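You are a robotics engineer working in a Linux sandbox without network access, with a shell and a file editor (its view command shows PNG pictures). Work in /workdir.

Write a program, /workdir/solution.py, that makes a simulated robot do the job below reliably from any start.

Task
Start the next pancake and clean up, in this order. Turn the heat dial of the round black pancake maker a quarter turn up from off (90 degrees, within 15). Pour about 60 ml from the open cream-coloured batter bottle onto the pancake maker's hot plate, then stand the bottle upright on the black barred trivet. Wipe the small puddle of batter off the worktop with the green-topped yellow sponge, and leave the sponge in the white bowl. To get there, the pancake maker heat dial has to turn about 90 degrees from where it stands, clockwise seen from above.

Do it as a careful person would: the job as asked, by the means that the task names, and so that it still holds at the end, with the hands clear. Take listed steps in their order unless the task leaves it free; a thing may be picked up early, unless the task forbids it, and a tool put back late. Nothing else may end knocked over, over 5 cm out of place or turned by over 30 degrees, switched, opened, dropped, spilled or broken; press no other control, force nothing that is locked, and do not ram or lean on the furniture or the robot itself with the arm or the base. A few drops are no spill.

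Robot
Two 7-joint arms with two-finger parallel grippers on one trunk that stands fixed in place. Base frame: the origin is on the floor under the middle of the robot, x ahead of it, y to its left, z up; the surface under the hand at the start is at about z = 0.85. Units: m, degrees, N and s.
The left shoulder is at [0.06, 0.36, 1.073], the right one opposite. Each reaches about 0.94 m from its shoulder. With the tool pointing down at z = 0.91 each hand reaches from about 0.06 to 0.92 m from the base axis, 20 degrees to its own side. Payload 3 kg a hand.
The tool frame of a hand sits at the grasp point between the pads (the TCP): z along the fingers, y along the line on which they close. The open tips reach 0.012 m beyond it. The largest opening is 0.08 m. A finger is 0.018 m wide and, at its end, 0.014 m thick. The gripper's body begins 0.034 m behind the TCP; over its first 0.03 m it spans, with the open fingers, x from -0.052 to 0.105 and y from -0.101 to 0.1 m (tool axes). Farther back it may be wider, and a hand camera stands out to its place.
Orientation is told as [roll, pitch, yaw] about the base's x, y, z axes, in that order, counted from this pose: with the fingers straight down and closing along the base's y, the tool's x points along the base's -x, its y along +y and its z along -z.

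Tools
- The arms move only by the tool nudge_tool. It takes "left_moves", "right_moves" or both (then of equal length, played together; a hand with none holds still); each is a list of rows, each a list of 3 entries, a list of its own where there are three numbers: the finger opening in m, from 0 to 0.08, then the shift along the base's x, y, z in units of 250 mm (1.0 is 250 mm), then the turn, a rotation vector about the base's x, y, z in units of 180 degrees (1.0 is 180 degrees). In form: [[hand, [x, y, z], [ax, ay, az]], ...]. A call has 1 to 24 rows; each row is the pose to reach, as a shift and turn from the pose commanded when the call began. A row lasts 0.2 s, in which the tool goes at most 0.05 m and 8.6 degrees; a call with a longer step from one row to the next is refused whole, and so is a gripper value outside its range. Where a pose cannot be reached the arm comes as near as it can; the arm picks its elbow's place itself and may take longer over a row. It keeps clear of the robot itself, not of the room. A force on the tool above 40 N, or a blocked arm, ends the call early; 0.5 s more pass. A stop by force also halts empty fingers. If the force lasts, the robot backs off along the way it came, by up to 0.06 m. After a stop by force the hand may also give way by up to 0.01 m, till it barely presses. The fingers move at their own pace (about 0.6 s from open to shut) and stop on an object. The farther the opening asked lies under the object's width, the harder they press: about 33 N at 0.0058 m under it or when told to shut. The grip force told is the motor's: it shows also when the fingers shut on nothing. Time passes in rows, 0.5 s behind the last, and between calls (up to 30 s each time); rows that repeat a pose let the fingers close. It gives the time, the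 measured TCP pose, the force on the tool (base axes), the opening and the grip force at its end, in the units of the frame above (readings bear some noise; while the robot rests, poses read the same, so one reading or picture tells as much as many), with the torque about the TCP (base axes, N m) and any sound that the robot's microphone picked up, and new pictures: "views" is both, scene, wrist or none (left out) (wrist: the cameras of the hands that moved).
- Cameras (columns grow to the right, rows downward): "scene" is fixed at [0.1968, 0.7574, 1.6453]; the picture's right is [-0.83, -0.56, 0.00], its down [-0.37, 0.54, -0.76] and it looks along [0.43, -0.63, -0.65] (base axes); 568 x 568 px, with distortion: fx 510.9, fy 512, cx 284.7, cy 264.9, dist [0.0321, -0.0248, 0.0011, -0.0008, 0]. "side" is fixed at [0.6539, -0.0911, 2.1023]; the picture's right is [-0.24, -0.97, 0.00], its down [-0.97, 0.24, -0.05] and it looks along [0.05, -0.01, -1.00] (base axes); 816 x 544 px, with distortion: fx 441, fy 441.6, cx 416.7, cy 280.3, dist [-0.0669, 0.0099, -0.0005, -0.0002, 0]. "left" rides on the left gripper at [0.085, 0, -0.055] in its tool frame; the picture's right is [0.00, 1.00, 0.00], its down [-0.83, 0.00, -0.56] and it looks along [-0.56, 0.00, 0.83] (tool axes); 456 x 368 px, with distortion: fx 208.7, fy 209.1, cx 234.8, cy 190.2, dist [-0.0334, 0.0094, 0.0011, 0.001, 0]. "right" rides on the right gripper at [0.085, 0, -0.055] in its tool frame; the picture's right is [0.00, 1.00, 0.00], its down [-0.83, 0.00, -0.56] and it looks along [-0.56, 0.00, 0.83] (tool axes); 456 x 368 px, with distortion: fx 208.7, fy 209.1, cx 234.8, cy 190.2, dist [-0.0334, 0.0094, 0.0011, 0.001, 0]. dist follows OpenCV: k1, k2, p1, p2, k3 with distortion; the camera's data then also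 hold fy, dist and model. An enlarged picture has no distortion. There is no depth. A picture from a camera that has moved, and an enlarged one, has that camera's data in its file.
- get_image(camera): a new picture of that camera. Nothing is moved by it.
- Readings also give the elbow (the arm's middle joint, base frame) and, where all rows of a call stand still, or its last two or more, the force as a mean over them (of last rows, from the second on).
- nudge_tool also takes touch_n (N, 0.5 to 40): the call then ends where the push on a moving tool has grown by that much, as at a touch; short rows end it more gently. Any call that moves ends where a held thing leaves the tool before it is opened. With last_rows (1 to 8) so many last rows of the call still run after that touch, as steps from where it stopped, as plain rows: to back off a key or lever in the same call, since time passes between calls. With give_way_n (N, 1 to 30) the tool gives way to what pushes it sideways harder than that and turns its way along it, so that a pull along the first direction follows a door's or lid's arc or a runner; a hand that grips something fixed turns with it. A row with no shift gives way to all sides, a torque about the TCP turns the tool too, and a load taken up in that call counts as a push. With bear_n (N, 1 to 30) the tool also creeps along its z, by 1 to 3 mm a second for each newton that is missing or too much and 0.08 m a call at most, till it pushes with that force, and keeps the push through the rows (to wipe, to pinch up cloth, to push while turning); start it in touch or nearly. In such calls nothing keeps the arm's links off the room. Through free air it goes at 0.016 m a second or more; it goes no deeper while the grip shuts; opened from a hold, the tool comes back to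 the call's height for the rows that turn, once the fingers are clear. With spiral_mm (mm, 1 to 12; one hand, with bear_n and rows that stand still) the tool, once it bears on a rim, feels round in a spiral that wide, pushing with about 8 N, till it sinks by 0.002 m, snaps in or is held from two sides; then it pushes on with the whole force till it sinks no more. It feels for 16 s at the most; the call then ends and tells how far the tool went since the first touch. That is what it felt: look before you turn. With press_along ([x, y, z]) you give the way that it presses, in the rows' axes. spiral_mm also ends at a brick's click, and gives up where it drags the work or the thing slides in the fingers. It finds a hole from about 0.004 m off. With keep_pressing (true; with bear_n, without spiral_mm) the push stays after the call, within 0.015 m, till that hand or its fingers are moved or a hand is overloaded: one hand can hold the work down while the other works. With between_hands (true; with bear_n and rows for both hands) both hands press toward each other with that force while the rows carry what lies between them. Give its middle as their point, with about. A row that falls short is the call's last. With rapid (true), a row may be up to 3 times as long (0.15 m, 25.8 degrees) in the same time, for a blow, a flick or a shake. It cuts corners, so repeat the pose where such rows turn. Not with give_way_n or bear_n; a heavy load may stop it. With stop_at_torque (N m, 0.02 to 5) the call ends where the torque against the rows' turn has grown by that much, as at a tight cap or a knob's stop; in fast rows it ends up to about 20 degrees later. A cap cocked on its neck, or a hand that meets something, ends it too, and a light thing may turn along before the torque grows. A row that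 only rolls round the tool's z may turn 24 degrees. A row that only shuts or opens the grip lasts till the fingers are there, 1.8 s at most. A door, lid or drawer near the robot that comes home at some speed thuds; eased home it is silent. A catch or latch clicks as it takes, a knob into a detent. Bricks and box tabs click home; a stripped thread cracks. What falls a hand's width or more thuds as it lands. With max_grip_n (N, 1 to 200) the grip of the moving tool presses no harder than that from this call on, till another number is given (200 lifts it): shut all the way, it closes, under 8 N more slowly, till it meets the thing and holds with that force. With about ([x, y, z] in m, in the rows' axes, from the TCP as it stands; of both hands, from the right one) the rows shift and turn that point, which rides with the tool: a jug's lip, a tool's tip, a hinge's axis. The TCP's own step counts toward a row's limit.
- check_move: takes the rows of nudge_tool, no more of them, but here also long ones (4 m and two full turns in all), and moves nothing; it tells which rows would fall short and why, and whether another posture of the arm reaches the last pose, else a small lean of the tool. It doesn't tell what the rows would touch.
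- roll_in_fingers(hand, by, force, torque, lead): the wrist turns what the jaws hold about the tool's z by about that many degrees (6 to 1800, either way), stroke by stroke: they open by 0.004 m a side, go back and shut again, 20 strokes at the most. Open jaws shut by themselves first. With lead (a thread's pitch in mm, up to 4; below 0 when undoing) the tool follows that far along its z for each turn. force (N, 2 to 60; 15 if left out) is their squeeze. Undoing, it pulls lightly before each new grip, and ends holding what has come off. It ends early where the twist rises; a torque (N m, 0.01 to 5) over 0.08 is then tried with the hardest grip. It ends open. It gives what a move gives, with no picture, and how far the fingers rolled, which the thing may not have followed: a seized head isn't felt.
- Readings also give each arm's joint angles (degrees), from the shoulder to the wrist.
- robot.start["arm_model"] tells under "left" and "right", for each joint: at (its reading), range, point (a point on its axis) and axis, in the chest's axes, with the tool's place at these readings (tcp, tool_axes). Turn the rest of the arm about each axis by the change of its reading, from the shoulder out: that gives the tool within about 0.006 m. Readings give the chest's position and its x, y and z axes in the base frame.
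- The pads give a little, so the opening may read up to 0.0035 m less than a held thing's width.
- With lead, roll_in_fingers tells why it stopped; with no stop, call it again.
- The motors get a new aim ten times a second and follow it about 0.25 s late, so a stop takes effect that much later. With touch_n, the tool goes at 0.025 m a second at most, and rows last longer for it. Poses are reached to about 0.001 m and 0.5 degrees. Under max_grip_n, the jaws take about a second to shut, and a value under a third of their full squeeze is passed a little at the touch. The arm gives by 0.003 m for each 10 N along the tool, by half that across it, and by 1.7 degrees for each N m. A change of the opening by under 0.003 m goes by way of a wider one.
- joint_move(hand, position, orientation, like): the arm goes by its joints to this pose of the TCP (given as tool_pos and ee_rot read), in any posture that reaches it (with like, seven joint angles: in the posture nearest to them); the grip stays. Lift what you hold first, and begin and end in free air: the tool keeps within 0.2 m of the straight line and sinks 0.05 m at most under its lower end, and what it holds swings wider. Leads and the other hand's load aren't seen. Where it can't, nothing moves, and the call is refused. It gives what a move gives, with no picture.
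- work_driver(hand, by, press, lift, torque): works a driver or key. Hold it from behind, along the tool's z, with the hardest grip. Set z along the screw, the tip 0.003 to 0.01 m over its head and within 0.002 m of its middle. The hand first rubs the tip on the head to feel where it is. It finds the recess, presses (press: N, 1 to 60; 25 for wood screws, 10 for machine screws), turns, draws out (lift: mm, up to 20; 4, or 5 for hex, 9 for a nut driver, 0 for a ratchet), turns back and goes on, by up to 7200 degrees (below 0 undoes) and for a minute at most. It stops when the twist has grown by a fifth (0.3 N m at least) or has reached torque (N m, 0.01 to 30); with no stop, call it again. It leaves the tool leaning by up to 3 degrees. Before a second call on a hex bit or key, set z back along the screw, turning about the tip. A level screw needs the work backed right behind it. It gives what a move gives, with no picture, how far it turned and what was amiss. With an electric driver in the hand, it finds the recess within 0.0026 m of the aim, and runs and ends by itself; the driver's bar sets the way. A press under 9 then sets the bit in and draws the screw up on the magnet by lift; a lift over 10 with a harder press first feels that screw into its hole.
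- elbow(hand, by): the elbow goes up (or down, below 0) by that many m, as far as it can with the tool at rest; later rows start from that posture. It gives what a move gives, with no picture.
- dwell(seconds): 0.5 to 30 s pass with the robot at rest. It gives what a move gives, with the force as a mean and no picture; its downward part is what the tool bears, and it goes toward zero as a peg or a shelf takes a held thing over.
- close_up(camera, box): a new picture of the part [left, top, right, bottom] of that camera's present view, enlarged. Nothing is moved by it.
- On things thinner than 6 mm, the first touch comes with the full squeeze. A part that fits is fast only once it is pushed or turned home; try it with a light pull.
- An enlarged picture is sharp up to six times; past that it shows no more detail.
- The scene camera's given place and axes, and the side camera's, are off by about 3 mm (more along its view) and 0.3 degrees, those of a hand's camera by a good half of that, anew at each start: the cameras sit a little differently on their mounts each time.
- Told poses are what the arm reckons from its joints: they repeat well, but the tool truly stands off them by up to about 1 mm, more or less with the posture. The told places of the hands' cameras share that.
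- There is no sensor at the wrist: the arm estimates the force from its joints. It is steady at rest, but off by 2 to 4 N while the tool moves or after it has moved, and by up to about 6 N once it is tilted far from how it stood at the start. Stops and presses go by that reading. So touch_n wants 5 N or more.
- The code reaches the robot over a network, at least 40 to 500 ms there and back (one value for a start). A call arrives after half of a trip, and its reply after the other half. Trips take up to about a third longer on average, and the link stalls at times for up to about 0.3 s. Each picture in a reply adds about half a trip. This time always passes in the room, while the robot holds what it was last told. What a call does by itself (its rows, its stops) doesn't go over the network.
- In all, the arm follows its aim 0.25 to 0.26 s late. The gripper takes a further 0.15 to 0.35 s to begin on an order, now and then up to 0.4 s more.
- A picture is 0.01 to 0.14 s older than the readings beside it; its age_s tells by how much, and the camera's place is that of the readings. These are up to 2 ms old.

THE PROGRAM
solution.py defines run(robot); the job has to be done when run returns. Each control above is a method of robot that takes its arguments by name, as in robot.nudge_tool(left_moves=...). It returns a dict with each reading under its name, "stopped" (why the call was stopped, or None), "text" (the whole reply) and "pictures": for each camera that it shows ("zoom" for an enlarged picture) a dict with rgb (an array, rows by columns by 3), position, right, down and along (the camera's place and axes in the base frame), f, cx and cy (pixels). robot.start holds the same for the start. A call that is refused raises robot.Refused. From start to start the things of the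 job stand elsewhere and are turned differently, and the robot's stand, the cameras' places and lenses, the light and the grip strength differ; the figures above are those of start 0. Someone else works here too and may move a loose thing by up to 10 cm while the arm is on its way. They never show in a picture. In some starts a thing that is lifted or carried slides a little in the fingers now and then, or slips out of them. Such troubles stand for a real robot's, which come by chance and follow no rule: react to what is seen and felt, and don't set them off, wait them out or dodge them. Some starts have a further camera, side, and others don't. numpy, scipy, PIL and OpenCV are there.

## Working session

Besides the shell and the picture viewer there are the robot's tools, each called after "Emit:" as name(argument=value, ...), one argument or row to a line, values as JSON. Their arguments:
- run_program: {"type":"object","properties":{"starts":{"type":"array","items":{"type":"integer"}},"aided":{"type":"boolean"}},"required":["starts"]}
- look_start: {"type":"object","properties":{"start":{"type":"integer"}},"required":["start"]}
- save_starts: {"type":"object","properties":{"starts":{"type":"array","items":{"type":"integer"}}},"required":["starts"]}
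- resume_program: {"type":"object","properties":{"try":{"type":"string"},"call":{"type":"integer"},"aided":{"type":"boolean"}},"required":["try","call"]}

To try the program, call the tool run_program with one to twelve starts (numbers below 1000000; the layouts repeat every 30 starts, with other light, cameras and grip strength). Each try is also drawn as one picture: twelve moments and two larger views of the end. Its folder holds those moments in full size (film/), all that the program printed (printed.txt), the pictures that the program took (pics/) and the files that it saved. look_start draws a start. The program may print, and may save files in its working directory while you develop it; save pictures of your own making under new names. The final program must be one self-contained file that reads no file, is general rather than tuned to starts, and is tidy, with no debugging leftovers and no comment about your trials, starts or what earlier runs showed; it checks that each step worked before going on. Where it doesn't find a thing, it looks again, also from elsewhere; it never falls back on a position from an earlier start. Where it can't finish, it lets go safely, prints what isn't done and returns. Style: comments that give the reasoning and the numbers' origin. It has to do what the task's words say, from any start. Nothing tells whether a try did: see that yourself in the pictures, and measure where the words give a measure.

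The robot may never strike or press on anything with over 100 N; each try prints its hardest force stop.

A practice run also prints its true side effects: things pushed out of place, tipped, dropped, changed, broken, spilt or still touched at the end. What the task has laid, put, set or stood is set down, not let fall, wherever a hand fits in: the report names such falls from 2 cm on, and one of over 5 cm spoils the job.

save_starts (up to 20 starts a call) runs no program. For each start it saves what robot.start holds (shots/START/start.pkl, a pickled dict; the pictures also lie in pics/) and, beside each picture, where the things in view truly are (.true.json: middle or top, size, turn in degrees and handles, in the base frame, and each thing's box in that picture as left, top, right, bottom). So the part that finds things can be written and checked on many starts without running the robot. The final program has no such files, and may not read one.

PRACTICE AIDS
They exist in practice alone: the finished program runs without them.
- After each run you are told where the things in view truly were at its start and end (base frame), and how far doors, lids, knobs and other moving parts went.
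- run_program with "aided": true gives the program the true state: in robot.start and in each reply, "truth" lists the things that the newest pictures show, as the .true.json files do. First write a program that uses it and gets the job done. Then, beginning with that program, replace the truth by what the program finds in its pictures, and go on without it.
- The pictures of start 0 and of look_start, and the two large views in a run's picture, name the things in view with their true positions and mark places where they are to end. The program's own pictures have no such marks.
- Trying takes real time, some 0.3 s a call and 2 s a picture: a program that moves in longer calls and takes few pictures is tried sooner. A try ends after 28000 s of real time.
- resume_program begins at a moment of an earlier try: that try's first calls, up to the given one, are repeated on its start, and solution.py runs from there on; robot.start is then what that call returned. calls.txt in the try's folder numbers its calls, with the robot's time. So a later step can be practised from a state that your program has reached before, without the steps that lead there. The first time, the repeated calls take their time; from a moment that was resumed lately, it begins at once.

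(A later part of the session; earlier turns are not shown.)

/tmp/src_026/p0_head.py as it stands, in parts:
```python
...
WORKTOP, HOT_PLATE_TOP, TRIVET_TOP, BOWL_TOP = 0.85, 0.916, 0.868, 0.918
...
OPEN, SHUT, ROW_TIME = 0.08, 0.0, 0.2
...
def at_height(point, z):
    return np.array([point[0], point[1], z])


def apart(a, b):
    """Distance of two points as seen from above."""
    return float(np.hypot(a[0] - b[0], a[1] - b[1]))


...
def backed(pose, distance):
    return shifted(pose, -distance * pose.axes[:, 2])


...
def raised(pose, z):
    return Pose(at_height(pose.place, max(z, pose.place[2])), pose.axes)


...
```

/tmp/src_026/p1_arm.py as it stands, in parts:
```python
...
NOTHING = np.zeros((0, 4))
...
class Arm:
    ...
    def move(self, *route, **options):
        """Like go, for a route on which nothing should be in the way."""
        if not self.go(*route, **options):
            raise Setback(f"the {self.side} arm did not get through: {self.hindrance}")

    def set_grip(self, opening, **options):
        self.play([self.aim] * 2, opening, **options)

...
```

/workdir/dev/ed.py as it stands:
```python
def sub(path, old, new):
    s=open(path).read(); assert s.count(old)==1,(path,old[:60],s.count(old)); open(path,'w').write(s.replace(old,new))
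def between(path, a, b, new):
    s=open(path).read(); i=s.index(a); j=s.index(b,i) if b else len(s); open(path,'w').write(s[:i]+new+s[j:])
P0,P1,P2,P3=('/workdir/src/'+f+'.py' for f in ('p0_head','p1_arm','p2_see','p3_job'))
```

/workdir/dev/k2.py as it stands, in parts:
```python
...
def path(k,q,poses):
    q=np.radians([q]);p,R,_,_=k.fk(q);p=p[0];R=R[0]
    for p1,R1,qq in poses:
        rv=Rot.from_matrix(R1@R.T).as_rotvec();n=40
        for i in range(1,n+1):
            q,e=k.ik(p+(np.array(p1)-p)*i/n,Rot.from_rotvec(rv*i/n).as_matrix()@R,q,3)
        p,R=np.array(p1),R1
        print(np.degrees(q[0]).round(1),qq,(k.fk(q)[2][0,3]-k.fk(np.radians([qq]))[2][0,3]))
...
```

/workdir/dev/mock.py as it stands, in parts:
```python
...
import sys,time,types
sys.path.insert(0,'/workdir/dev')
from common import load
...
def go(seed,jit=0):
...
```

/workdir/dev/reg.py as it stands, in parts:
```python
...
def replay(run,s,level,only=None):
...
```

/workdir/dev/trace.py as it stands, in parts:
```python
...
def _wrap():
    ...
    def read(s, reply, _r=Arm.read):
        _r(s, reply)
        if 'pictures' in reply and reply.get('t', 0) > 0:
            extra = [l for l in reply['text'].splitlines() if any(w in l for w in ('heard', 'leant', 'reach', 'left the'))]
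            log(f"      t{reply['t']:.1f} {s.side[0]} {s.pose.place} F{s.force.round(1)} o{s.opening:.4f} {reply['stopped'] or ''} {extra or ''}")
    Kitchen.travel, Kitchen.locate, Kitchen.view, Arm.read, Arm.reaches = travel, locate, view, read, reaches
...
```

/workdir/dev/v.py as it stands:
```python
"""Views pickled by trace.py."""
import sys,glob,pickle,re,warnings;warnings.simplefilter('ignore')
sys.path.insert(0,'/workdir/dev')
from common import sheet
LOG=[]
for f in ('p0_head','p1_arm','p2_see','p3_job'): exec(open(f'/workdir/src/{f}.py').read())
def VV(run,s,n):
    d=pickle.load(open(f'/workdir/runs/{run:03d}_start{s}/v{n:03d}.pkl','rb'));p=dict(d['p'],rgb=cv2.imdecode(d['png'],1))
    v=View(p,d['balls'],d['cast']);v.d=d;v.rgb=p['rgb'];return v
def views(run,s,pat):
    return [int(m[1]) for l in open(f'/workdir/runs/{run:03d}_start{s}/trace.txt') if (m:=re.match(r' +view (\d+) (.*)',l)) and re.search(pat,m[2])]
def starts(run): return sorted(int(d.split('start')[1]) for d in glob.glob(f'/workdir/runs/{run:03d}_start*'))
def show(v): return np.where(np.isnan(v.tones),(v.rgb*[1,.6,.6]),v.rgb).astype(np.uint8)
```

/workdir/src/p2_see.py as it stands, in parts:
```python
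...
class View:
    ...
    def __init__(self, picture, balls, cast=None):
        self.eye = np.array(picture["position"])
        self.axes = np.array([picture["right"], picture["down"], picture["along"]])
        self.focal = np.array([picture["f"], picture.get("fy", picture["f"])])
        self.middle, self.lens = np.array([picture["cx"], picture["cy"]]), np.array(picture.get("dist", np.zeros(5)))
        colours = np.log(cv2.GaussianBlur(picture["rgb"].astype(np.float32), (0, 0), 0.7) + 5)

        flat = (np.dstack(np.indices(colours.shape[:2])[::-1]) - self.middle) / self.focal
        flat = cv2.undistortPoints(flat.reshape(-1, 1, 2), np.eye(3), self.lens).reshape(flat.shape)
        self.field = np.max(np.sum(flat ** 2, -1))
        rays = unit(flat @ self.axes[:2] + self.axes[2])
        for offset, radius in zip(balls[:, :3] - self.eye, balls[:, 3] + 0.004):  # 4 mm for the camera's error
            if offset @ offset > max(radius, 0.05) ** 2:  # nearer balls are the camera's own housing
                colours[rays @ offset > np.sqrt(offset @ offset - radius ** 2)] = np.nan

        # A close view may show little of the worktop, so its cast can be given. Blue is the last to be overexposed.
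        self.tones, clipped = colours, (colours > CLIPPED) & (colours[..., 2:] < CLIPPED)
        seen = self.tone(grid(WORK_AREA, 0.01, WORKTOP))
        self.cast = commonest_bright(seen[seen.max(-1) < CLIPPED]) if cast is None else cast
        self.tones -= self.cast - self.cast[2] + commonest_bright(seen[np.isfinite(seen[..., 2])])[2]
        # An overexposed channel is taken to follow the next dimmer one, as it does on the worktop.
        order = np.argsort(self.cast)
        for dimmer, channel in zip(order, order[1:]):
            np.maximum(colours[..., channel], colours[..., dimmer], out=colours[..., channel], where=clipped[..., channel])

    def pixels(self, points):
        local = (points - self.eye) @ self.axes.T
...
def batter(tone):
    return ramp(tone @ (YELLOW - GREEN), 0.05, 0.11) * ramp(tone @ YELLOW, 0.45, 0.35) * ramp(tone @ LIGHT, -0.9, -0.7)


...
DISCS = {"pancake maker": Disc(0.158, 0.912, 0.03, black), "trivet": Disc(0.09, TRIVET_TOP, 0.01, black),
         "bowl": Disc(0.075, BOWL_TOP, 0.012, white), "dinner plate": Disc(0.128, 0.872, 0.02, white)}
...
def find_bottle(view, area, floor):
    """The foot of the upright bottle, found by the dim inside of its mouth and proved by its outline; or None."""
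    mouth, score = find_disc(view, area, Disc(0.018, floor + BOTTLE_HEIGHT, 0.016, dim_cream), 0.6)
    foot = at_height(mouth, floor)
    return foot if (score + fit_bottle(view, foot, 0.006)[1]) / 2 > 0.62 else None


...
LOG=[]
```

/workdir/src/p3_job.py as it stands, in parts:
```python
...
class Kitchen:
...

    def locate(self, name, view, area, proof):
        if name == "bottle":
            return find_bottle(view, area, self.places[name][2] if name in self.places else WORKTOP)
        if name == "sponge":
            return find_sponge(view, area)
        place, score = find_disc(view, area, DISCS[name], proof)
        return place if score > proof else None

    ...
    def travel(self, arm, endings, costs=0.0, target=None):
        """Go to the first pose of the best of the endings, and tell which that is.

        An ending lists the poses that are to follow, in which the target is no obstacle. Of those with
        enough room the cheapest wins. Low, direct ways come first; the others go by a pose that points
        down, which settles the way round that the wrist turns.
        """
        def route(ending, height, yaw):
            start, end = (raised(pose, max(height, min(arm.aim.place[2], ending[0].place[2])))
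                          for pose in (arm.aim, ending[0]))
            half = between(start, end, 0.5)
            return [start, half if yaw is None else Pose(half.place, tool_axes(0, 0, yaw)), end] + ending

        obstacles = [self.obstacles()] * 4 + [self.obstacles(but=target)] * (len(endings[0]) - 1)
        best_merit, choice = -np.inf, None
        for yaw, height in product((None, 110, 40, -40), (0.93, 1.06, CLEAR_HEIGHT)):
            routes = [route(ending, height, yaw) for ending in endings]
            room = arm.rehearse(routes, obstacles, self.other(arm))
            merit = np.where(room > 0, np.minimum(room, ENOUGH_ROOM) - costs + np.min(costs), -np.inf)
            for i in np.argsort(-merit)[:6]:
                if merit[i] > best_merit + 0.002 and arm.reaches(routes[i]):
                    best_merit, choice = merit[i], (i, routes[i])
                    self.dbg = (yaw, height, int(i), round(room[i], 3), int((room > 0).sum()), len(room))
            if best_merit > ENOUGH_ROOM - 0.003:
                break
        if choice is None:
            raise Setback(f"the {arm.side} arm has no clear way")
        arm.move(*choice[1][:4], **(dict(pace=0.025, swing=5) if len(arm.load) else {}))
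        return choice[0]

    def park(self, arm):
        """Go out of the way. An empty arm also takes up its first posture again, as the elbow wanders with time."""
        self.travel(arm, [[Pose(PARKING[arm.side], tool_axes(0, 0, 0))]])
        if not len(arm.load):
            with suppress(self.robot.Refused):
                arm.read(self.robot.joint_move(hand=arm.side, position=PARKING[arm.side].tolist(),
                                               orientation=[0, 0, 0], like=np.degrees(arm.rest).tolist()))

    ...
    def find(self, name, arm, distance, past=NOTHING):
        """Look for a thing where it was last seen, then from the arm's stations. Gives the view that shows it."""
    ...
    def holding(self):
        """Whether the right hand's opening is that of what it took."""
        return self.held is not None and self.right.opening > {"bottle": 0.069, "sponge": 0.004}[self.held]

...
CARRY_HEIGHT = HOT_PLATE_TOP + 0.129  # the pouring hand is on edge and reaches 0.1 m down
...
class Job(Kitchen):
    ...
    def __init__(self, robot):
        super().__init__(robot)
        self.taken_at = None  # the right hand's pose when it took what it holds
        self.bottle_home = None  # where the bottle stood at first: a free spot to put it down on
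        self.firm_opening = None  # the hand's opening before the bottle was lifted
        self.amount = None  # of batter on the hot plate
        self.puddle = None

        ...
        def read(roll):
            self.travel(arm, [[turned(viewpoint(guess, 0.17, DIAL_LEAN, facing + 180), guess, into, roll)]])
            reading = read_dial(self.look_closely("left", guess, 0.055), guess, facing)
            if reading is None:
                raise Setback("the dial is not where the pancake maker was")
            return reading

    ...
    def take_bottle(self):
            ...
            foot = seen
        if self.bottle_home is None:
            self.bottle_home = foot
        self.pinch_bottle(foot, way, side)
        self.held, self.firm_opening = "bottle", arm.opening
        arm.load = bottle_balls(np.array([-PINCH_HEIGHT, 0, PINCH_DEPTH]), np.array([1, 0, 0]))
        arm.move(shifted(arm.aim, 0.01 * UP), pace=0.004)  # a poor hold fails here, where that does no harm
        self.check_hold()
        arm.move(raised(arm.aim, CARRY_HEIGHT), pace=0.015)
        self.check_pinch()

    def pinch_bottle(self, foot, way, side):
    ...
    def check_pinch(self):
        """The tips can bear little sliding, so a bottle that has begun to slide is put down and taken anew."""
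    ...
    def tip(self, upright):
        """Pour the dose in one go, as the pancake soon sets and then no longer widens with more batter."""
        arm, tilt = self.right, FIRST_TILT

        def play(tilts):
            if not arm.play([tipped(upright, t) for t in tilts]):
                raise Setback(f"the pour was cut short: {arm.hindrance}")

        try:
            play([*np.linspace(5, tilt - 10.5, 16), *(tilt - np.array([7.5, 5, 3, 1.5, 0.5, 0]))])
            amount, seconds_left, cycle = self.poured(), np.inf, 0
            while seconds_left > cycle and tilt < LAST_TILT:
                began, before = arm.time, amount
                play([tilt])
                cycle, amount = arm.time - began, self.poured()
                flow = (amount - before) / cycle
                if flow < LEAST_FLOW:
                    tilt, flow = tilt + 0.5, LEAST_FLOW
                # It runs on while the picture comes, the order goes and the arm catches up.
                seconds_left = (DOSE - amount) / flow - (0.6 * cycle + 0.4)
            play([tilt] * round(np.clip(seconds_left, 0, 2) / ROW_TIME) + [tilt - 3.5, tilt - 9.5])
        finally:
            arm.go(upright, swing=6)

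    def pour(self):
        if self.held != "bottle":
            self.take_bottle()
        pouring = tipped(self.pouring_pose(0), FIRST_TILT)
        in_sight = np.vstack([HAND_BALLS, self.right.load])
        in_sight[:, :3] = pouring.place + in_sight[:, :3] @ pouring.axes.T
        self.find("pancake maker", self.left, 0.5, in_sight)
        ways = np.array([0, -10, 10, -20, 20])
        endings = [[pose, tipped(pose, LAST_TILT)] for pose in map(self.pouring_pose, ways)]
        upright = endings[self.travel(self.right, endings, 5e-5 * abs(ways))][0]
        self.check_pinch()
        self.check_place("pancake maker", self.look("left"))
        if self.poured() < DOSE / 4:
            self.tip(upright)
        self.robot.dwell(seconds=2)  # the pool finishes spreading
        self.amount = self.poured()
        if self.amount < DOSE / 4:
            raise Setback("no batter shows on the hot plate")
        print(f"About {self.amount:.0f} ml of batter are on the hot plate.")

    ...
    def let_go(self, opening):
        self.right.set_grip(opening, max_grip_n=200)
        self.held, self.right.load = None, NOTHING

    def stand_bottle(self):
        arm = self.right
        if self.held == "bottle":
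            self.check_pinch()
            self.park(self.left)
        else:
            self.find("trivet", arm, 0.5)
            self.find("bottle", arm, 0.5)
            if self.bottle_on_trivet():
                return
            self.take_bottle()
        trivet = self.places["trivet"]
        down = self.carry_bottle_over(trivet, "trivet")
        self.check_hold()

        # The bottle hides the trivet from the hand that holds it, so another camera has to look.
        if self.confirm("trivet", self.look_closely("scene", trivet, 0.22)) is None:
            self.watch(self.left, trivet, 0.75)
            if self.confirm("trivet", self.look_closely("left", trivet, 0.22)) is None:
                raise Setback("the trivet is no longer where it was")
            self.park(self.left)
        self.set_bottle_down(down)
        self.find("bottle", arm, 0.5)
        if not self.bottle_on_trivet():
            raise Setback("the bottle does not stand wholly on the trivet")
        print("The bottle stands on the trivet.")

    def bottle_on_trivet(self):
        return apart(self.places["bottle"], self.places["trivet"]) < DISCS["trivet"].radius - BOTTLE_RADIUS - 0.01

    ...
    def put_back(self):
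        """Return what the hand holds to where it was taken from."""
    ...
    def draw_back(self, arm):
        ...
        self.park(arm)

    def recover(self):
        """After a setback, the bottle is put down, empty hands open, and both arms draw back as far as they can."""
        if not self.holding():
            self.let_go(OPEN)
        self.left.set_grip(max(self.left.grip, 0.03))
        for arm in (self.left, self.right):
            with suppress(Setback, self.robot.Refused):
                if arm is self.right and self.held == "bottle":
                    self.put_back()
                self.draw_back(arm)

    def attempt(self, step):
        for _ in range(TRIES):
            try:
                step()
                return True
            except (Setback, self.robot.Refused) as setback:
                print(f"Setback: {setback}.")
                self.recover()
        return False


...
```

View /tmp/a.png

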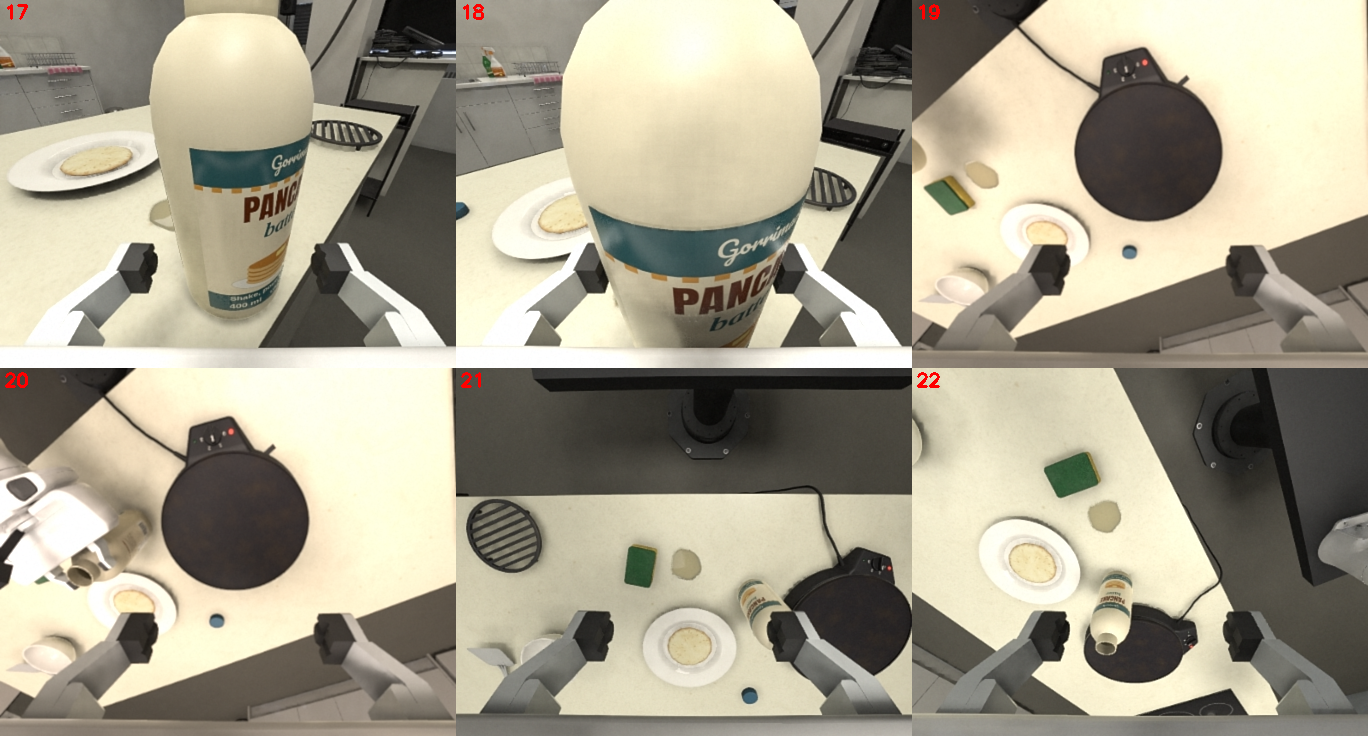

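```bash
cd /workdir && cat > /tmp/ed3.py <<'E'
import sys; sys.path.insert(0,'/workdir/dev')
from ed import *
sub(P3,'''    def locate(self, name, view, area, proof):
        if name == "bottle":
            return find_bottle(view, area, self.places[name][2] if name in self.places else WORKTOP)
''','''    def floor_under(self, point):
        return max((disc.height for name, disc in DISCS.items()
                    if name in self.places and apart(point, self.places[name]) < disc.radius), default=WORKTOP)

    def locate(self, name, view, area, proof):
        if name == "bottle":
            return find_bottle(view, area, self.floor_under(self.places[name]) if name in self.places else WORKTOP)
''')
sub(P3,'''        arm.move(raised(arm.aim, CARRY_HEIGHT), pace=0.015)
        self.check_pinch()
''','''        arm.move(raised(arm.aim, CARRY_HEIGHT), pace=0.015)
''')
sub(P3,'''            self.take_bottle()
        pouring = tipped''','''            self.take_bottle()
        self.check_pinch()
        pouring = tipped''')
between(P3,'''        if self.held == "bottle":
            self.check_pinch()
            self.park(self.left)''','''        trivet = self.places["trivet"]''','''        if self.held == "bottle":
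            self.check_pinch()
            self.park(self.left)
        else:
            self.find("trivet", arm, 0.5)
            self.find("bottle", arm, 0.5)
            fell, self.fallen = self.fallen, None
            if self.bottle_on_trivet() and not fell:  # a bottle that fell there is set down anew
                return
            self.take_bottle()
            self.check_pinch()
''')
sub(P3,'''        self.firm_opening = None  #''','''        self.fallen = None  # the name of what slipped out, if the hand has set nothing down since
        self.firm_opening = None  #''')
sub(P3,'''        self.held, self.right.load = None, NOTHING
''','''        self.held, self.fallen, self.right.load = None, None, NOTHING
''')
between(P3,"    def recover(self):","    def attempt(",'''    def open_empty_hand(self):
        """What has slipped out has fallen just past the finger tips, so they back away from it."""
        arm, lost = self.right, self.held
        self.let_go(OPEN)
        if lost:
            self.fallen = lost
            self.places[lost] = at_height(backed(arm.pose, -0.03).place, self.places[lost][2])
            arm.go(backed(arm.aim, 0.06), pace=0.01)

    def recover(self):
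        """After a setback, the bottle is put down, empty hands open, and the arms draw back as far as they can."""
        if self.held == "bottle" and self.holding():
            with suppress(Setback, self.robot.Refused):
                self.put_back()
        if not self.holding():
            self.open_empty_hand()
        self.left.set_grip(max(self.left.grip, 0.03))
        for arm in [self.left] if self.held == "bottle" else [self.left, self.right]:
            with suppress(Setback, self.robot.Refused):
                self.draw_back(arm)

''')
E
python3 /tmp/ed3.py; cat dev/mock.py
```

```text
"""Routes only: the job on a stand-in robot with true places."""
import sys,time,types
sys.path.insert(0,'/workdir/dev')
from common import load
for f in ('p0_head','p1_arm','p2_see','p3_job'): exec(open(f'/workdir/src/{f}.py').read())
class Robot:
    class Refused(Exception): pass
    def __init__(s,d):
        s.start=d;s.t=0;s.a={k:Arm(s,k) for k in('left','right')};s.r=dict(d)
    def dwell(s,seconds): s.t+=seconds
    def joint_move(s,hand,position,orientation,like):
        a=s.a[hand];q=np.radians(like)[None]
        for _ in range(6): q,e=a.follow(q,Pose(a.aim.place[None],a.aim.axes[None]))
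        a.joints=q[0];s.r[hand+'_joint angles']=np.degrees(a.joints);return s.r
    def check_move(s,**k): return {'text':''}
    def nudge_tool(s,**k):
        sd='left' if 'left_moves' in k else 'right';a=s.a[sd];base=a.aim;short=False
        for g,sh,rv in k[sd+'_moves']:
            p=Pose(base.place+.25*np.array(sh),Rotation.from_rotvec(np.pi*np.array(rv)).as_matrix()@base.axes)
            assert steps_needed(a.aim,p,.05,8.6)==1
            a.aim=p;q,e=a.follow(a.joints[None],Pose(p.place[None],p.axes[None]));a.joints=q[0];short|=e[0]>.004;s.t+=.2
        s.t+=.8
        o={0.064:.0795,0:.008 if sd=='left' else .035}.get(g,g)
        s.r.update({'t':s.t,sd+'_tool_pos':p.place,sd+'_ee_rot':Rotation.from_matrix(p.axes@np.diag([-1.,1,-1])).as_euler('xyz',degrees=True),sd+'_opening':o,sd+'_joint angles':np.degrees(a.joints),'stopped':'touch' if k.get('touch_n')==7 and g==.064 and p.place[2]<.958 else None,'text':'out of reach' if short else ''})
        return s.r
def go(seed,jit=0):
    d,T=load(seed%30);c=lambda n:np.array(T[n]['centre']);rng=np.random.default_rng(seed)
    sc=np.array(T['sponge']['corners']);mk=at_height(c('pancake maker')+.023*heading(-17),.912)
    P={'pancake maker':mk,'trivet':at_height(c('trivet'),.868),'bowl':at_height(c('cereal bowl'),.918),'dinner plate':c('pancake maker')+[.096,-.395,0],'bottle':at_height(c('batter bottle'),.85),'sponge':at_height(c('sponge'),bearing(sc[1]-sc[0]))}
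    pud=c('pancake maker')+[-.14,-.405,0];out=[]
    RR={'pancake maker':.17,'trivet':.09,'bowl':.075,'dinner plate':.128,'bottle':.042,'sponge':.054}
    while jit:
        n=['bottle','trivet','bowl','sponge'][rng.integers(4)];dl=rng.uniform(.06,.1)*heading(rng.uniform(0,360));q=P[n]+dl
        if all(apart(q,P[m])>RR[n]+RR[m]+.01 for m in P if m!=n) and q[0]-RR[n]*.7>c('pancake maker')[0]-.30: P[n]=q;out.append(f'moved {n} {dl[:2].round(2)} to {q[:2].round(2)}');break
    R=Robot(d)
    class J(Job):
        n=0
        def view(s,*a): return types.SimpleNamespace(eye=np.zeros(3))
        look=look_closely=view
        def locate(s,name,*a): return s.places.get(name,P[name])
        ml=0
        def poured(s):
            if s.right.aim.axes[2,0]<0: s.ml+=12
            return s.ml
        def sponge_in_bowl(s): s.find('bowl',s.right,.4);return True
        def batter_on_worktop(s,t,dist,area):
            s.watch(s.right,at_height(t,.85),dist);s.n+=1
            return at_height(pud,.85)+.038*heading(np.arange(0,360,2.)) if s.n<3 else []
        def travel(s,arm,*a,**k):
            f=sys._getframe(1);nm=f.f_code.co_name;nm+=':'+str(f.f_back.f_locals.get('name',''))[:4] if nm=='watch' else '';t=time.time()
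            try: r=Job.travel(s,arm,*a,**k)
            except Setback as e: out.append(f'!!{nm} {e}');raise
            if V or s.dbg[3]<.009 or time.time()-t>8: out.append(f'{nm}/{arm.side[0]} {s.dbg} {time.time()-t:.0f}s'.replace('np.float64','')+(f' q{np.degrees(arm.joints).round()} {arm.aim.place.round(2)}\n' if V else ''))
            return r
    g=globals();ang=iter([0,0,90]+[90]*9)
    g['find_panel']=lambda *a:163.;g['fit_bottle']=lambda v,f,*a:(f,1);sg=iter(([0,.03,0,0,.03] if SLIDE else [])+[0]*99);g['bottle_sag']=lambda *a:next(sg);g['read_dial']=lambda v,p,f:(p,next(ang));g['print']=lambda x:out.append(x) if x.startswith(('Set','Not')) and 'slid down' not in x else None
    t=time.time();job=J(R)
    for st in (job.take_stock,job.turn_dial,job.pour,job.stand_bottle,job.wipe,job.leave_sponge):
        if not job.attempt(st): out.append(f'FAIL {st.__name__}');break
    return f'{seed} sim {R.t:.0f}s cpu {time.time()-t:.0f}s '+' | '.join(out)
if __name__=='__main__':
    import warnings;warnings.simplefilter('ignore')
    V=int(sys.argv[2]);SLIDE=int(sys.argv[4]);TRIES=3;from multiprocessing import Pool
    with Pool(2) as p:
        for r in p.starmap(go,[(s,int(sys.argv[3])) for s in eval(sys.argv[1])],1): sys.stdout.write(r+'\n')
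```

```bash
cd /workdir && cat > /tmp/ed4.py <<'E'
import sys,re; sys.path.insert(0,'/workdir/dev')
from ed import *
s=open(P2).read(); s=re.sub(r' *LOG\.append\(.*\n','',s).replace('LOG=[]\n',''); open(P2,'w').write(s)
DBG='''                    self.dbg = (yaw, height, int(i), round(room[i], 3), int((room > 0).sum()), len(room))\n'''
sub(P3,DBG,'')
sub('/workdir/dev/mock.py',"exec(open(f'/workdir/src/{f}.py').read())","exec(open(f'/workdir/src/{f}.py').read().replace('(i, routes[i])\\n','(i, routes[i]); "+DBG.strip()+"\\n'))")
for P in (P0,P1,P2,P3):
    s=open(P).read().strip('\n')+'\n'; open(P,'w').write(s)
E
python3 /tmp/ed4.py; cat > build.sh <<'E'
#!/bin/sh
cd /workdir
{ cat src/p0_head.py; echo; echo; cat src/p1_arm.py; echo; echo; cat src/p2_see.py; echo; echo; cat src/p3_job.py; for f in "$@"; do cat "$f"; done; } > solution.py
python3 -c "import ast;ast.parse(open('/workdir/solution.py').read())"
E
./build.sh; awk 'length>120{print FILENAME": "FNR": "length}' src/*.py; grep -n "LOG\|dbg" solution.py; export OMP_NUM_THREADS=1 OPENBLAS_NUM_THREADS=1; time python3 dev/mock.py "range(0,30,2)" 0 0 1 | cut -c1-250
```

```text
src/p2_see.py: 38: 123
0 sim 303s cpu 25s leave_sponge/r (None, 0.93, 17, (0.006), 14, 35) 5s
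2 sim 295s cpu 18s 
4 sim 296s cpu 23s leave_sponge/r (None, 0.93, 10, (0.007), 24, 35) 5s
6 sim 294s cpu 18s 
8 sim 297s cpu 28s stroke_over/r (None, 0.93, 6, (0.007), 1, 12) 4s
10 sim 297s cpu 18s 
12 sim 293s cpu 24s 
14 sim 296s cpu 18s 
16 sim 296s cpu 19s 
18 sim 301s cpu 28s 
20 sim 302s cpu 17s 
22 sim 308s cpu 29s leave_sponge/r (None, 0.93, 15, (0.006), 22, 35) 5s
24 sim 301s cpu 23s leave_sponge/r (None, 0.93, 22, (0.003), 11, 35) 5s
26 sim 294s cpu 18s 
28 sim 298s cpu 17s 
real	2m42.752s
user	4m41.910s
sys	0m36.434s
```

```bash
cd /workdir && cat > /tmp/ed5.py <<'E'
import sys,re; sys.path.insert(0,'/workdir/dev')
from ed import *
sub(P2,'''        for dimmer, channel in zip(order, order[1:]):
            np.maximum(colours[..., channel], colours[..., dimmer], out=colours[..., channel], where=clipped[..., channel])
''','''        for dimmer, channel in zip(order, order[1:]):
            lost = clipped[..., channel]
            self.tones[lost, channel] = np.maximum(self.tones[lost, channel], self.tones[lost, dimmer])
''')
sub(P3,'''Pour the dose in one go, as the pancake soon sets and then no longer widens with more batter.''','''Pour the dose in one go: once the stream stops, the pancake sets and more batter no longer widens it.''')
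sub('/workdir/dev/trace.py',"o{s.opening:.4f} ","o{s.opening:.4f}/{reply['right_opening']:.4f} ")
E
python3 /tmp/ed5.py; ./build.sh dev/trace.py; python3 -c "
import sys; sys.path.insert(0,'dev')
import reg; reg.replay(26,54,0); reg.replay(26,55,0); reg.replay(22,37,275)"
```

```text
26 54 {'s': 1.0, 'l': 1.0, 'r': 1.0} {'puddle': [27, 0, 0, 0], 'bowl': [0.72, 0.89, 0.73, 0.67]} v32 batter_on_worktop 27.2/567.2; v36 batter_on_worktop 0.0/18.6; v37 batter_on_worktop 0.0/119.1
26 55 {'s': 1.0, 'l': 1.0, 'r': 1.0} {'puddle': [43, 43, 0], 'bowl': [0.93, 0.91, 0.75]} v15 fit 0.74 0.0045; v21 bottle 0.35 none; v25 fit 0.88 0.0045; v33 poured 76.9/87.1; v34 poured 171.4/191.5
22 37 {'s': 1.2, 'l': 1.21, 'r': 1.4} {'puddle': [20, 38, 0], 'bowl': [0.33, 0.84, 0.74]} v15 fit 0.61 0.0052; v17 fit 0.74 0.0028; v37 fit 0.80 0.0022; v43 batter_on_worktop 20.2/42.7; v49 bowl 0.6 none
```

Emit:
run_program(
  starts=[54,55,57,58,59,61,62,63,64,65,66,67],
)

```text
start 54: the program ran to its end; ended at 226 s after 142 calls; force stops 0; side effects: none; picture: runs/028_start54/film.png
truly, at the start (base frame, m): pancake maker heat dial middle [0.556, 0.341, 0.894], turned to 0.0 degrees (shut 0.0, open 180.0); batter bottle middle [0.449, -0.013, 0.956], turned -81.0 degrees; pancake maker middle [0.709, 0.295, 0.883], turned 163.0 degrees; trivet middle [0.491, -0.437, 0.859], turned 73.0 degrees; sponge middle [0.485, -0.25, 0.866]; cereal bowl middle [0.923, -0.428, 0.884], turned -52.0 degrees
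truly, at the end (base frame, m): pancake maker heat dial middle [0.556, 0.341, 0.894], turned to 89.5 degrees (shut 0.0, open 180.0); batter bottle middle [0.492, -0.434, 0.974], turned -110.0 degrees; pancake maker middle [0.709, 0.295, 0.883], turned 163.0 degrees; trivet middle [0.491, -0.437, 0.859], turned 73.0 degrees; sponge middle [0.931, -0.428, 0.892]; cereal bowl middle [0.923, -0.428, 0.884], turned -52.0 degrees; grey turner middle [0.945, -0.65, 0.879], turned 180.0 degrees; pancake middle [0.806, -0.1, 0.86]; dinner plate middle [0.805, -0.1, 0.861], turned 180.0 degrees
truly, parts that move: pancake maker heat dial turns from 0 (shut) to 180 (open) degrees: 0 at the start, 0 to 89.5 on the way, 89.5 at the end
The heat dial stands at 89 degrees.
About 59 ml of batter are on the hot plate.
The bottle stands on the trivet.
The puddle is wiped up.
The sponge lies in the bowl.
The job is done.

start 55: the program ran to its end; ended at 278 s after 184 calls; force stops 0; side effects: none; picture: runs/028_start55/film.png
truly, at the start (base frame, m): pancake maker heat dial middle [0.606, 0.342, 0.894], turned to 0.0 degrees (shut 0.0, open 180.0); batter bottle middle [0.502, -0.082, 0.956], turned -93.0 degrees; pancake maker middle [0.759, 0.295, 0.883], turned 163.0 degrees; trivet middle [0.546, -0.546, 0.859], turned 111.0 degrees; sponge middle [0.618, -0.217, 0.866]; cereal bowl middle [0.862, -0.458, 0.884], turned -139.0 degrees
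truly, at the end (base frame, m): pancake maker heat dial middle [0.606, 0.342, 0.894], turned to 89.3 degrees (shut 0.0, open 180.0); batter bottle middle [0.545, -0.543, 0.974], turned -99.0 degrees; pancake maker middle [0.759, 0.295, 0.883], turned 163.0 degrees; trivet middle [0.546, -0.546, 0.859], turned 111.0 degrees; sponge middle [0.868, -0.46, 0.891]; cereal bowl middle [0.862, -0.458, 0.884], turned -139.0 degrees
truly, parts that move: pancake maker heat dial turns from 0 (shut) to 180 (open) degrees: 0 at the start, 0 to 89.3 on the way, 89.3 at the end
The heat dial stands at 88 degrees.
Setback: the bottle has slid toward the finger tips.
About 62 ml of batter are on the hot plate.
The bottle stands on the trivet.
The puddle is wiped up.
The sponge lies in the bowl.
The job is done.

start 57: the program ran to its end; ended at 304 s after 199 calls; force stops 0; side effects: none; picture: runs/028_start57/film.png
truly, at the start (base frame, m): pancake maker heat dial middle [0.556, 0.342, 0.894], turned to 0.0 degrees (shut 0.0, open 180.0); batter bottle middle [0.44, -0.045, 0.956], turned -68.0 degrees; pancake maker middle [0.709, 0.295, 0.883], turned 163.0 degrees; trivet middle [0.526, -0.504, 0.859], turned 30.0 degrees; sponge middle [0.466, -0.164, 0.866]; cereal bowl middle [0.834, -0.373, 0.884], turned -167.0 degrees; pancake middle [0.806, -0.1, 0.86]; dinner plate middle [0.805, -0.1, 0.861], turned 180.0 degrees; bottle cap middle [0.98, 0.08, 0.859], turned -180.0 degrees
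truly, at the end (base frame, m): pancake maker heat dial middle [0.556, 0.341, 0.894], turned to 89.1 degrees (shut 0.0, open 180.0); batter bottle middle [0.522, -0.501, 0.974], turned -18.0 degrees; pancake maker middle [0.709, 0.295, 0.883], turned 163.0 degrees; trivet middle [0.526, -0.504, 0.859], turned 30.0 degrees; sponge middle [0.836, -0.374, 0.891]; cereal bowl middle [0.834, -0.373, 0.884], turned -167.0 degrees; pancake middle [0.806, -0.1, 0.86]; dinner plate middle [0.805, -0.1, 0.861], turned 180.0 degrees
truly, parts that move: pancake maker heat dial turns from 0 (shut) to 180 (open) degrees: 0 at the start, 0 to 89.1 on the way, 89.1 at the end
The heat dial stands at 88 degrees.
Setback: the bottle has slid toward the finger tips.
About 59 ml of batter are on the hot plate.
The bottle stands on the trivet.
The puddle is wiped up.
The sponge lies in the bowl.
The job is done.

start 58: the program ran to its end; ended at 220 s after 143 calls; force stops 0; side effects: none; picture: runs/028_start58/film.png
truly, at the start (base frame, m): pancake maker heat dial middle [0.556, 0.291, 0.894], turned to 0.0 degrees (shut 0.0, open 180.0); batter bottle middle [0.484, -0.053, 0.956], turned -99.0 degrees; pancake maker middle [0.709, 0.245, 0.883], turned 163.0 degrees; trivet middle [0.49, -0.526, 0.859], turned 89.0 degrees; sponge middle [0.539, -0.33, 0.866]; cereal bowl middle [0.729, -0.48, 0.884], turned -19.0 degrees; pancake middle [0.806, -0.15, 0.86]; dinner plate middle [0.805, -0.15, 0.861], turned 180.0 degrees
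truly, at the end (base frame, m): pancake maker heat dial middle [0.556, 0.291, 0.894], turned to 89.5 degrees (shut 0.0, open 180.0); batter bottle middle [0.488, -0.528, 0.974], turned -114.0 degrees; pancake maker middle [0.709, 0.244, 0.883], turned 163.0 degrees; trivet middle [0.49, -0.526, 0.859], turned 89.0 degrees; sponge middle [0.73, -0.482, 0.891]; cereal bowl middle [0.729, -0.48, 0.884], turned -19.0 degrees; pancake middle [0.806, -0.15, 0.86]; dinner plate middle [0.805, -0.15, 0.861], turned 180.0 degrees
truly, parts that move: pancake maker heat dial turns from 0 (shut) to 180 (open) degrees: 0 at the start, 0 to 89.5 on the way, 89.5 at the end
The heat dial stands at 88 degrees.
About 65 ml of batter are on the hot plate.
The bottle stands on the trivet.
The puddle is wiped up.
The sponge lies in the bowl.
The job is done.

start 59: the program ran to its end; ended at 286 s after 146 calls; force stops 0; side effects: none; picture: runs/028_start59/film.png
truly, at the start (base frame, m): pancake maker heat dial middle [0.456, 0.441, 0.894], turned to 0.0 degrees (shut 0.0, open 180.0); batter bottle middle [0.367, 0.068, 0.956], turned 77.0 degrees; pancake maker middle [0.609, 0.395, 0.883], turned 163.0 degrees; trivet middle [0.416, -0.392, 0.859], turned 96.0 degrees; sponge middle [0.54, -0.1, 0.866]; cereal bowl middle [0.854, -0.237, 0.884], turned 108.0 degrees; pancake middle [0.706, 0.0, 0.86]; dinner plate middle [0.705, 0.0, 0.861], turned 180.0 degrees
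truly, at the end (base frame, m): pancake maker heat dial middle [0.456, 0.441, 0.894], turned to 89.8 degrees (shut 0.0, open 180.0); batter bottle middle [0.418, -0.388, 0.974], turned 31.0 degrees; pancake maker middle [0.609, 0.395, 0.883], turned 163.0 degrees; trivet middle [0.416, -0.392, 0.859], turned 96.0 degrees; sponge middle [0.861, -0.237, 0.891]; cereal bowl middle [0.854, -0.237, 0.884], turned 108.0 degrees; pancake middle [0.706, 0.0, 0.86]; dinner plate middle [0.705, 0.0, 0.861], turned 180.0 degrees
truly, parts that move: pancake maker heat dial turns from 0 (shut) to 180 (open) degrees: 0 at the start, 0 to 89.8 on the way, 89.8 at the end; second tool unit drawer slides from 0 (shut) to 475 (open) mm: 0 at the start, 0 to 0 on the way, 0 at the end
The heat dial stands at 90 degrees.
About 65 ml of batter are on the hot plate.
The bottle stands on the trivet.
The puddle is wiped up.
The sponge lies in the bowl.
The job is done.

start 61: the program ran to its end; ended at 234 s after 156 calls; force stops 0; side effects: none; picture: runs/028_start61/film.png
truly, at the start (base frame, m): pancake maker heat dial middle [0.506, 0.391, 0.894], turned to 0.0 degrees (shut 0.0, open 180.0); batter bottle middle [0.403, -0.02, 0.956], turned -77.0 degrees; pancake maker middle [0.659, 0.345, 0.883], turned 163.0 degrees; trivet middle [0.434, -0.347, 0.859], turned 176.0 degrees; sponge middle [0.784, -0.237, 0.866]; cereal bowl middle [0.766, -0.441, 0.884], turned 74.0 degrees
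truly, at the end (base frame, m): pancake maker heat dial middle [0.506, 0.391, 0.894], turned to 90.8 degrees (shut 0.0, open 180.0); batter bottle middle [0.427, -0.345, 0.974], turned -107.0 degrees; pancake maker middle [0.659, 0.345, 0.883], turned 163.0 degrees; trivet middle [0.434, -0.347, 0.859], turned 176.0 degrees; sponge middle [0.765, -0.442, 0.89]; cereal bowl middle [0.766, -0.441, 0.884], turned 74.0 degrees; grey turner middle [0.895, -0.6, 0.879], turned 180.0 degrees
truly, parts that move: pancake maker heat dial turns from 0 (shut) to 180 (open) degrees: 0 at the start, 0 to 90.8 on the way, 90.8 at the end
The heat dial stands at 91 degrees.
About 63 ml of batter are on the hot plate.
The bottle stands on the trivet.
The puddle is wiped up.
The sponge lies in the bowl.
The job is done.

start 62: the program ran to its end; ended at 216 s after 145 calls; force stops 0; side effects: none; picture: runs/028_start62/film.png
truly, at the start (base frame, m): pancake maker heat dial middle [0.606, 0.292, 0.894], turned to 0.0 degrees (shut 0.0, open 180.0); batter bottle middle [0.505, -0.081, 0.956], turned 140.0 degrees; pancake maker middle [0.759, 0.245, 0.883], turned 163.0 degrees; trivet middle [0.556, -0.421, 0.859], turned 86.0 degrees; sponge middle [0.69, -0.25, 0.866]; cereal bowl middle [0.806, -0.496, 0.884], turned -64.0 degrees
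truly, at the end (base frame, m): pancake maker heat dial middle [0.606, 0.292, 0.894], turned to 89.4 degrees (shut 0.0, open 180.0); batter bottle middle [0.551, -0.42, 0.974], turned 147.0 degrees; pancake maker middle [0.759, 0.245, 0.883], turned 163.0 degrees; trivet middle [0.556, -0.421, 0.859], turned 86.0 degrees; sponge middle [0.809, -0.497, 0.891]; cereal bowl middle [0.806, -0.496, 0.884], turned -64.0 degrees
truly, parts that move: pancake maker heat dial turns from 0 (shut) to 180 (open) degrees: 0 at the start, 0 to 89.5 on the way, 89.4 at the end
The heat dial stands at 88 degrees.
About 69 ml of batter are on the hot plate.
The bottle stands on the trivet.
The puddle is wiped up.
The sponge lies in the bowl.
The job is done.

start 63: the program ran to its end; ended at 429 s after 235 calls; force stops 0; side effects: none; picture: runs/028_start63/film.png
truly, at the start (base frame, m): pancake maker heat dial middle [0.556, 0.391, 0.894], turned to 0.0 degrees (shut 0.0, open 180.0); batter bottle middle [0.448, 0.054, 0.956], turned 75.0 degrees; pancake maker middle [0.709, 0.345, 0.883], turned 163.0 degrees; trivet middle [0.504, -0.346, 0.859], turned -128.0 degrees; sponge middle [0.64, -0.15, 0.866]; cereal bowl middle [0.905, -0.316, 0.884], turned 140.0 degrees
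truly, at the end (base frame, m): pancake maker heat dial middle [0.556, 0.391, 0.894], turned to 89.9 degrees (shut 0.0, open 180.0); batter bottle middle [0.503, -0.344, 0.974], turned 48.0 degrees; pancake maker middle [0.709, 0.345, 0.883], turned 163.0 degrees; trivet middle [0.504, -0.346, 0.859], turned -128.0 degrees; sponge middle [0.91, -0.311, 0.893]; cereal bowl middle [0.905, -0.316, 0.884], turned 140.0 degrees; pancake middle [0.806, -0.05, 0.86]; dinner plate middle [0.805, -0.05, 0.861], turned 180.0 degrees
truly, parts that move: pancake maker heat dial turns from 0 (shut) to 180 (open) degrees: 0 at the start, 0 to 89.9 on the way, 89.9 at the end
The heat dial stands at 89 degrees.
Setback: the bottle has slid toward the finger tips.
Setback: the bottle has slid toward the finger tips.
About 57 ml of batter are on the hot plate.
The bottle stands on the trivet.
The puddle is wiped up.
The sponge lies in the bowl.
The job is done.

start 64: the program ran to its end; ended at 342 s after 183 calls; force stops 0; side effects: none; picture: runs/028_start64/film.png
truly, at the start (base frame, m): pancake maker heat dial middle [0.556, 0.342, 0.894], turned to 0.0 degrees (shut 0.0, open 180.0); batter bottle middle [0.486, -0.002, 0.956], turned 2.0 degrees; pancake maker middle [0.709, 0.295, 0.883], turned 163.0 degrees; trivet middle [0.5, -0.361, 0.859], turned 82.0 degrees; sponge middle [0.64, -0.2, 0.866]; cereal bowl middle [0.882, -0.414, 0.884], turned -82.0 degrees
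truly, at the end (base frame, m): pancake maker heat dial middle [0.556, 0.342, 0.894], turned to 89.0 degrees (shut 0.0, open 180.0); batter bottle middle [0.502, -0.368, 0.974], turned -18.0 degrees; pancake maker middle [0.709, 0.295, 0.883], turned 163.0 degrees; trivet middle [0.5, -0.361, 0.859], turned 82.0 degrees; sponge middle [0.887, -0.416, 0.891]; cereal bowl middle [0.882, -0.414, 0.884], turned -82.0 degrees; pancake middle [0.806, -0.1, 0.86]; dinner plate middle [0.805, -0.1, 0.861], turned -180.0 degrees; grey turner middle [0.945, -0.65, 0.879], turned 180.0 degrees
truly, parts that move: pancake maker heat dial turns from 0 (shut) to 180 (open) degrees: 0 at the start, 0 to 89.1 on the way, 89 at the end; second tool unit drawer slides from 0 (shut) to 475 (open) mm: 0 at the start, 0 to 0 on the way, 0 at the end
The heat dial stands at 88 degrees.
Setback: the bottle has slid toward the finger tips.
About 61 ml of batter are on the hot plate.
The bottle stands on the trivet.
The puddle is wiped up.
The sponge lies in the bowl.
The job is done.

start 65: the program ran to its end; ended at 241 s after 150 calls; force stops 0; side effects: none; picture: runs/028_start65/film.png
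truly, at the start (base frame, m): pancake maker heat dial middle [0.556, 0.341, 0.894], turned to 0.0 degrees (shut 0.0, open 180.0); batter bottle middle [0.477, -0.008, 0.956], turned 9.0 degrees; pancake maker middle [0.709, 0.295, 0.883], turned 163.0 degrees; trivet middle [0.486, -0.385, 0.859], turned -27.0 degrees; sponge middle [0.64, -0.2, 0.866]; cereal bowl middle [0.898, -0.426, 0.884], turned 149.0 degrees
truly, at the end (base frame, m): pancake maker heat dial middle [0.556, 0.341, 0.894], turned to 89.4 degrees (shut 0.0, open 180.0); batter bottle middle [0.485, -0.384, 0.974], turned -21.0 degrees; pancake maker middle [0.709, 0.295, 0.883], turned 163.0 degrees; trivet middle [0.486, -0.385, 0.859], turned -27.0 degrees; sponge middle [0.902, -0.431, 0.891]; cereal bowl middle [0.898, -0.426, 0.884], turned 149.0 degrees; grey turner middle [0.945, -0.65, 0.879], turned 180.0 degrees; pancake middle [0.806, -0.1, 0.86]; dinner plate middle [0.805, -0.1, 0.861], turned 180.0 degrees
truly, parts that move: pancake maker heat dial turns from 0 (shut) to 180 (open) degrees: 0 at the start, 0 to 89.4 on the way, 89.4 at the end; second tool unit drawer slides from 0 (shut) to 475 (open) mm: 0 at the start, 0 to 0 on the way, 0 at the end
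The heat dial stands at 88 degrees.
About 57 ml of batter are on the hot plate.
The bottle stands on the trivet.
The puddle is wiped up.
The sponge lies in the bowl.
The job is done.

start 66: the program ran to its end; ended at 215 s after 147 calls; force stops 0; side effects: none; picture: runs/028_start66/film.png
truly, at the start (base frame, m): pancake maker heat dial middle [0.606, 0.292, 0.894], turned to 0.0 degrees (shut 0.0, open 180.0); batter bottle middle [0.484, -0.143, 0.956], turned -179.0 degrees; pancake maker middle [0.759, 0.245, 0.883], turned 163.0 degrees; trivet middle [0.539, -0.502, 0.859], turned -180.0 degrees; sponge middle [0.568, -0.301, 0.866]; cereal bowl middle [0.772, -0.465, 0.884], turned 101.0 degrees
truly, at the end (base frame, m): pancake maker heat dial middle [0.605, 0.292, 0.894], turned to 89.8 degrees (shut 0.0, open 180.0); batter bottle middle [0.545, -0.501, 0.974], turned -167.0 degrees; pancake maker middle [0.759, 0.245, 0.883], turned 163.0 degrees; trivet middle [0.539, -0.502, 0.859], turned 180.0 degrees; sponge middle [0.776, -0.464, 0.891]; cereal bowl middle [0.772, -0.465, 0.884], turned 101.0 degrees
truly, parts that move: pancake maker heat dial turns from 0 (shut) to 180 (open) degrees: 0 at the start, 0 to 89.8 on the way, 89.8 at the end
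The heat dial stands at 90 degrees.
About 70 ml of batter are on the hot plate.
The bottle stands on the trivet.
The puddle is wiped up.
The sponge lies in the bowl.
The job is done.

start 67: the program ran to its end; ended at 238 s after 150 calls; force stops 0; side effects: none; picture: runs/028_start67/film.png
truly, at the start (base frame, m): pancake maker heat dial middle [0.556, 0.342, 0.894], turned to 0.0 degrees (shut 0.0, open 180.0); batter bottle middle [0.441, 0.002, 0.956], turned -36.0 degrees; pancake maker middle [0.709, 0.295, 0.883], turned 163.0 degrees; trivet middle [0.513, -0.412, 0.859], turned -131.0 degrees; sponge middle [0.497, -0.219, 0.866]; cereal bowl middle [0.896, -0.342, 0.884], turned 100.0 degrees
truly, at the end (base frame, m): pancake maker heat dial middle [0.556, 0.342, 0.894], turned to 89.6 degrees (shut 0.0, open 180.0); batter bottle middle [0.511, -0.41, 0.974], turned -80.0 degrees; pancake maker middle [0.709, 0.295, 0.883], turned 163.0 degrees; trivet middle [0.513, -0.412, 0.859], turned -131.0 degrees; sponge middle [0.902, -0.347, 0.892]; cereal bowl middle [0.896, -0.342, 0.884], turned 100.0 degrees; pancake middle [0.806, -0.1, 0.86]; dinner plate middle [0.805, -0.1, 0.861], turned 180.0 degrees
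truly, parts that move: pancake maker heat dial turns from 0 (shut) to 180 (open) degrees: 0 at the start, 0 to 89.6 on the way, 89.6 at the end
The heat dial stands at 88 degrees.
About 56 ml of batter are on the hot plate.
The bottle stands on the trivet.
The puddle is wiped up.
The sponge lies in the bowl.
The job is done.
```

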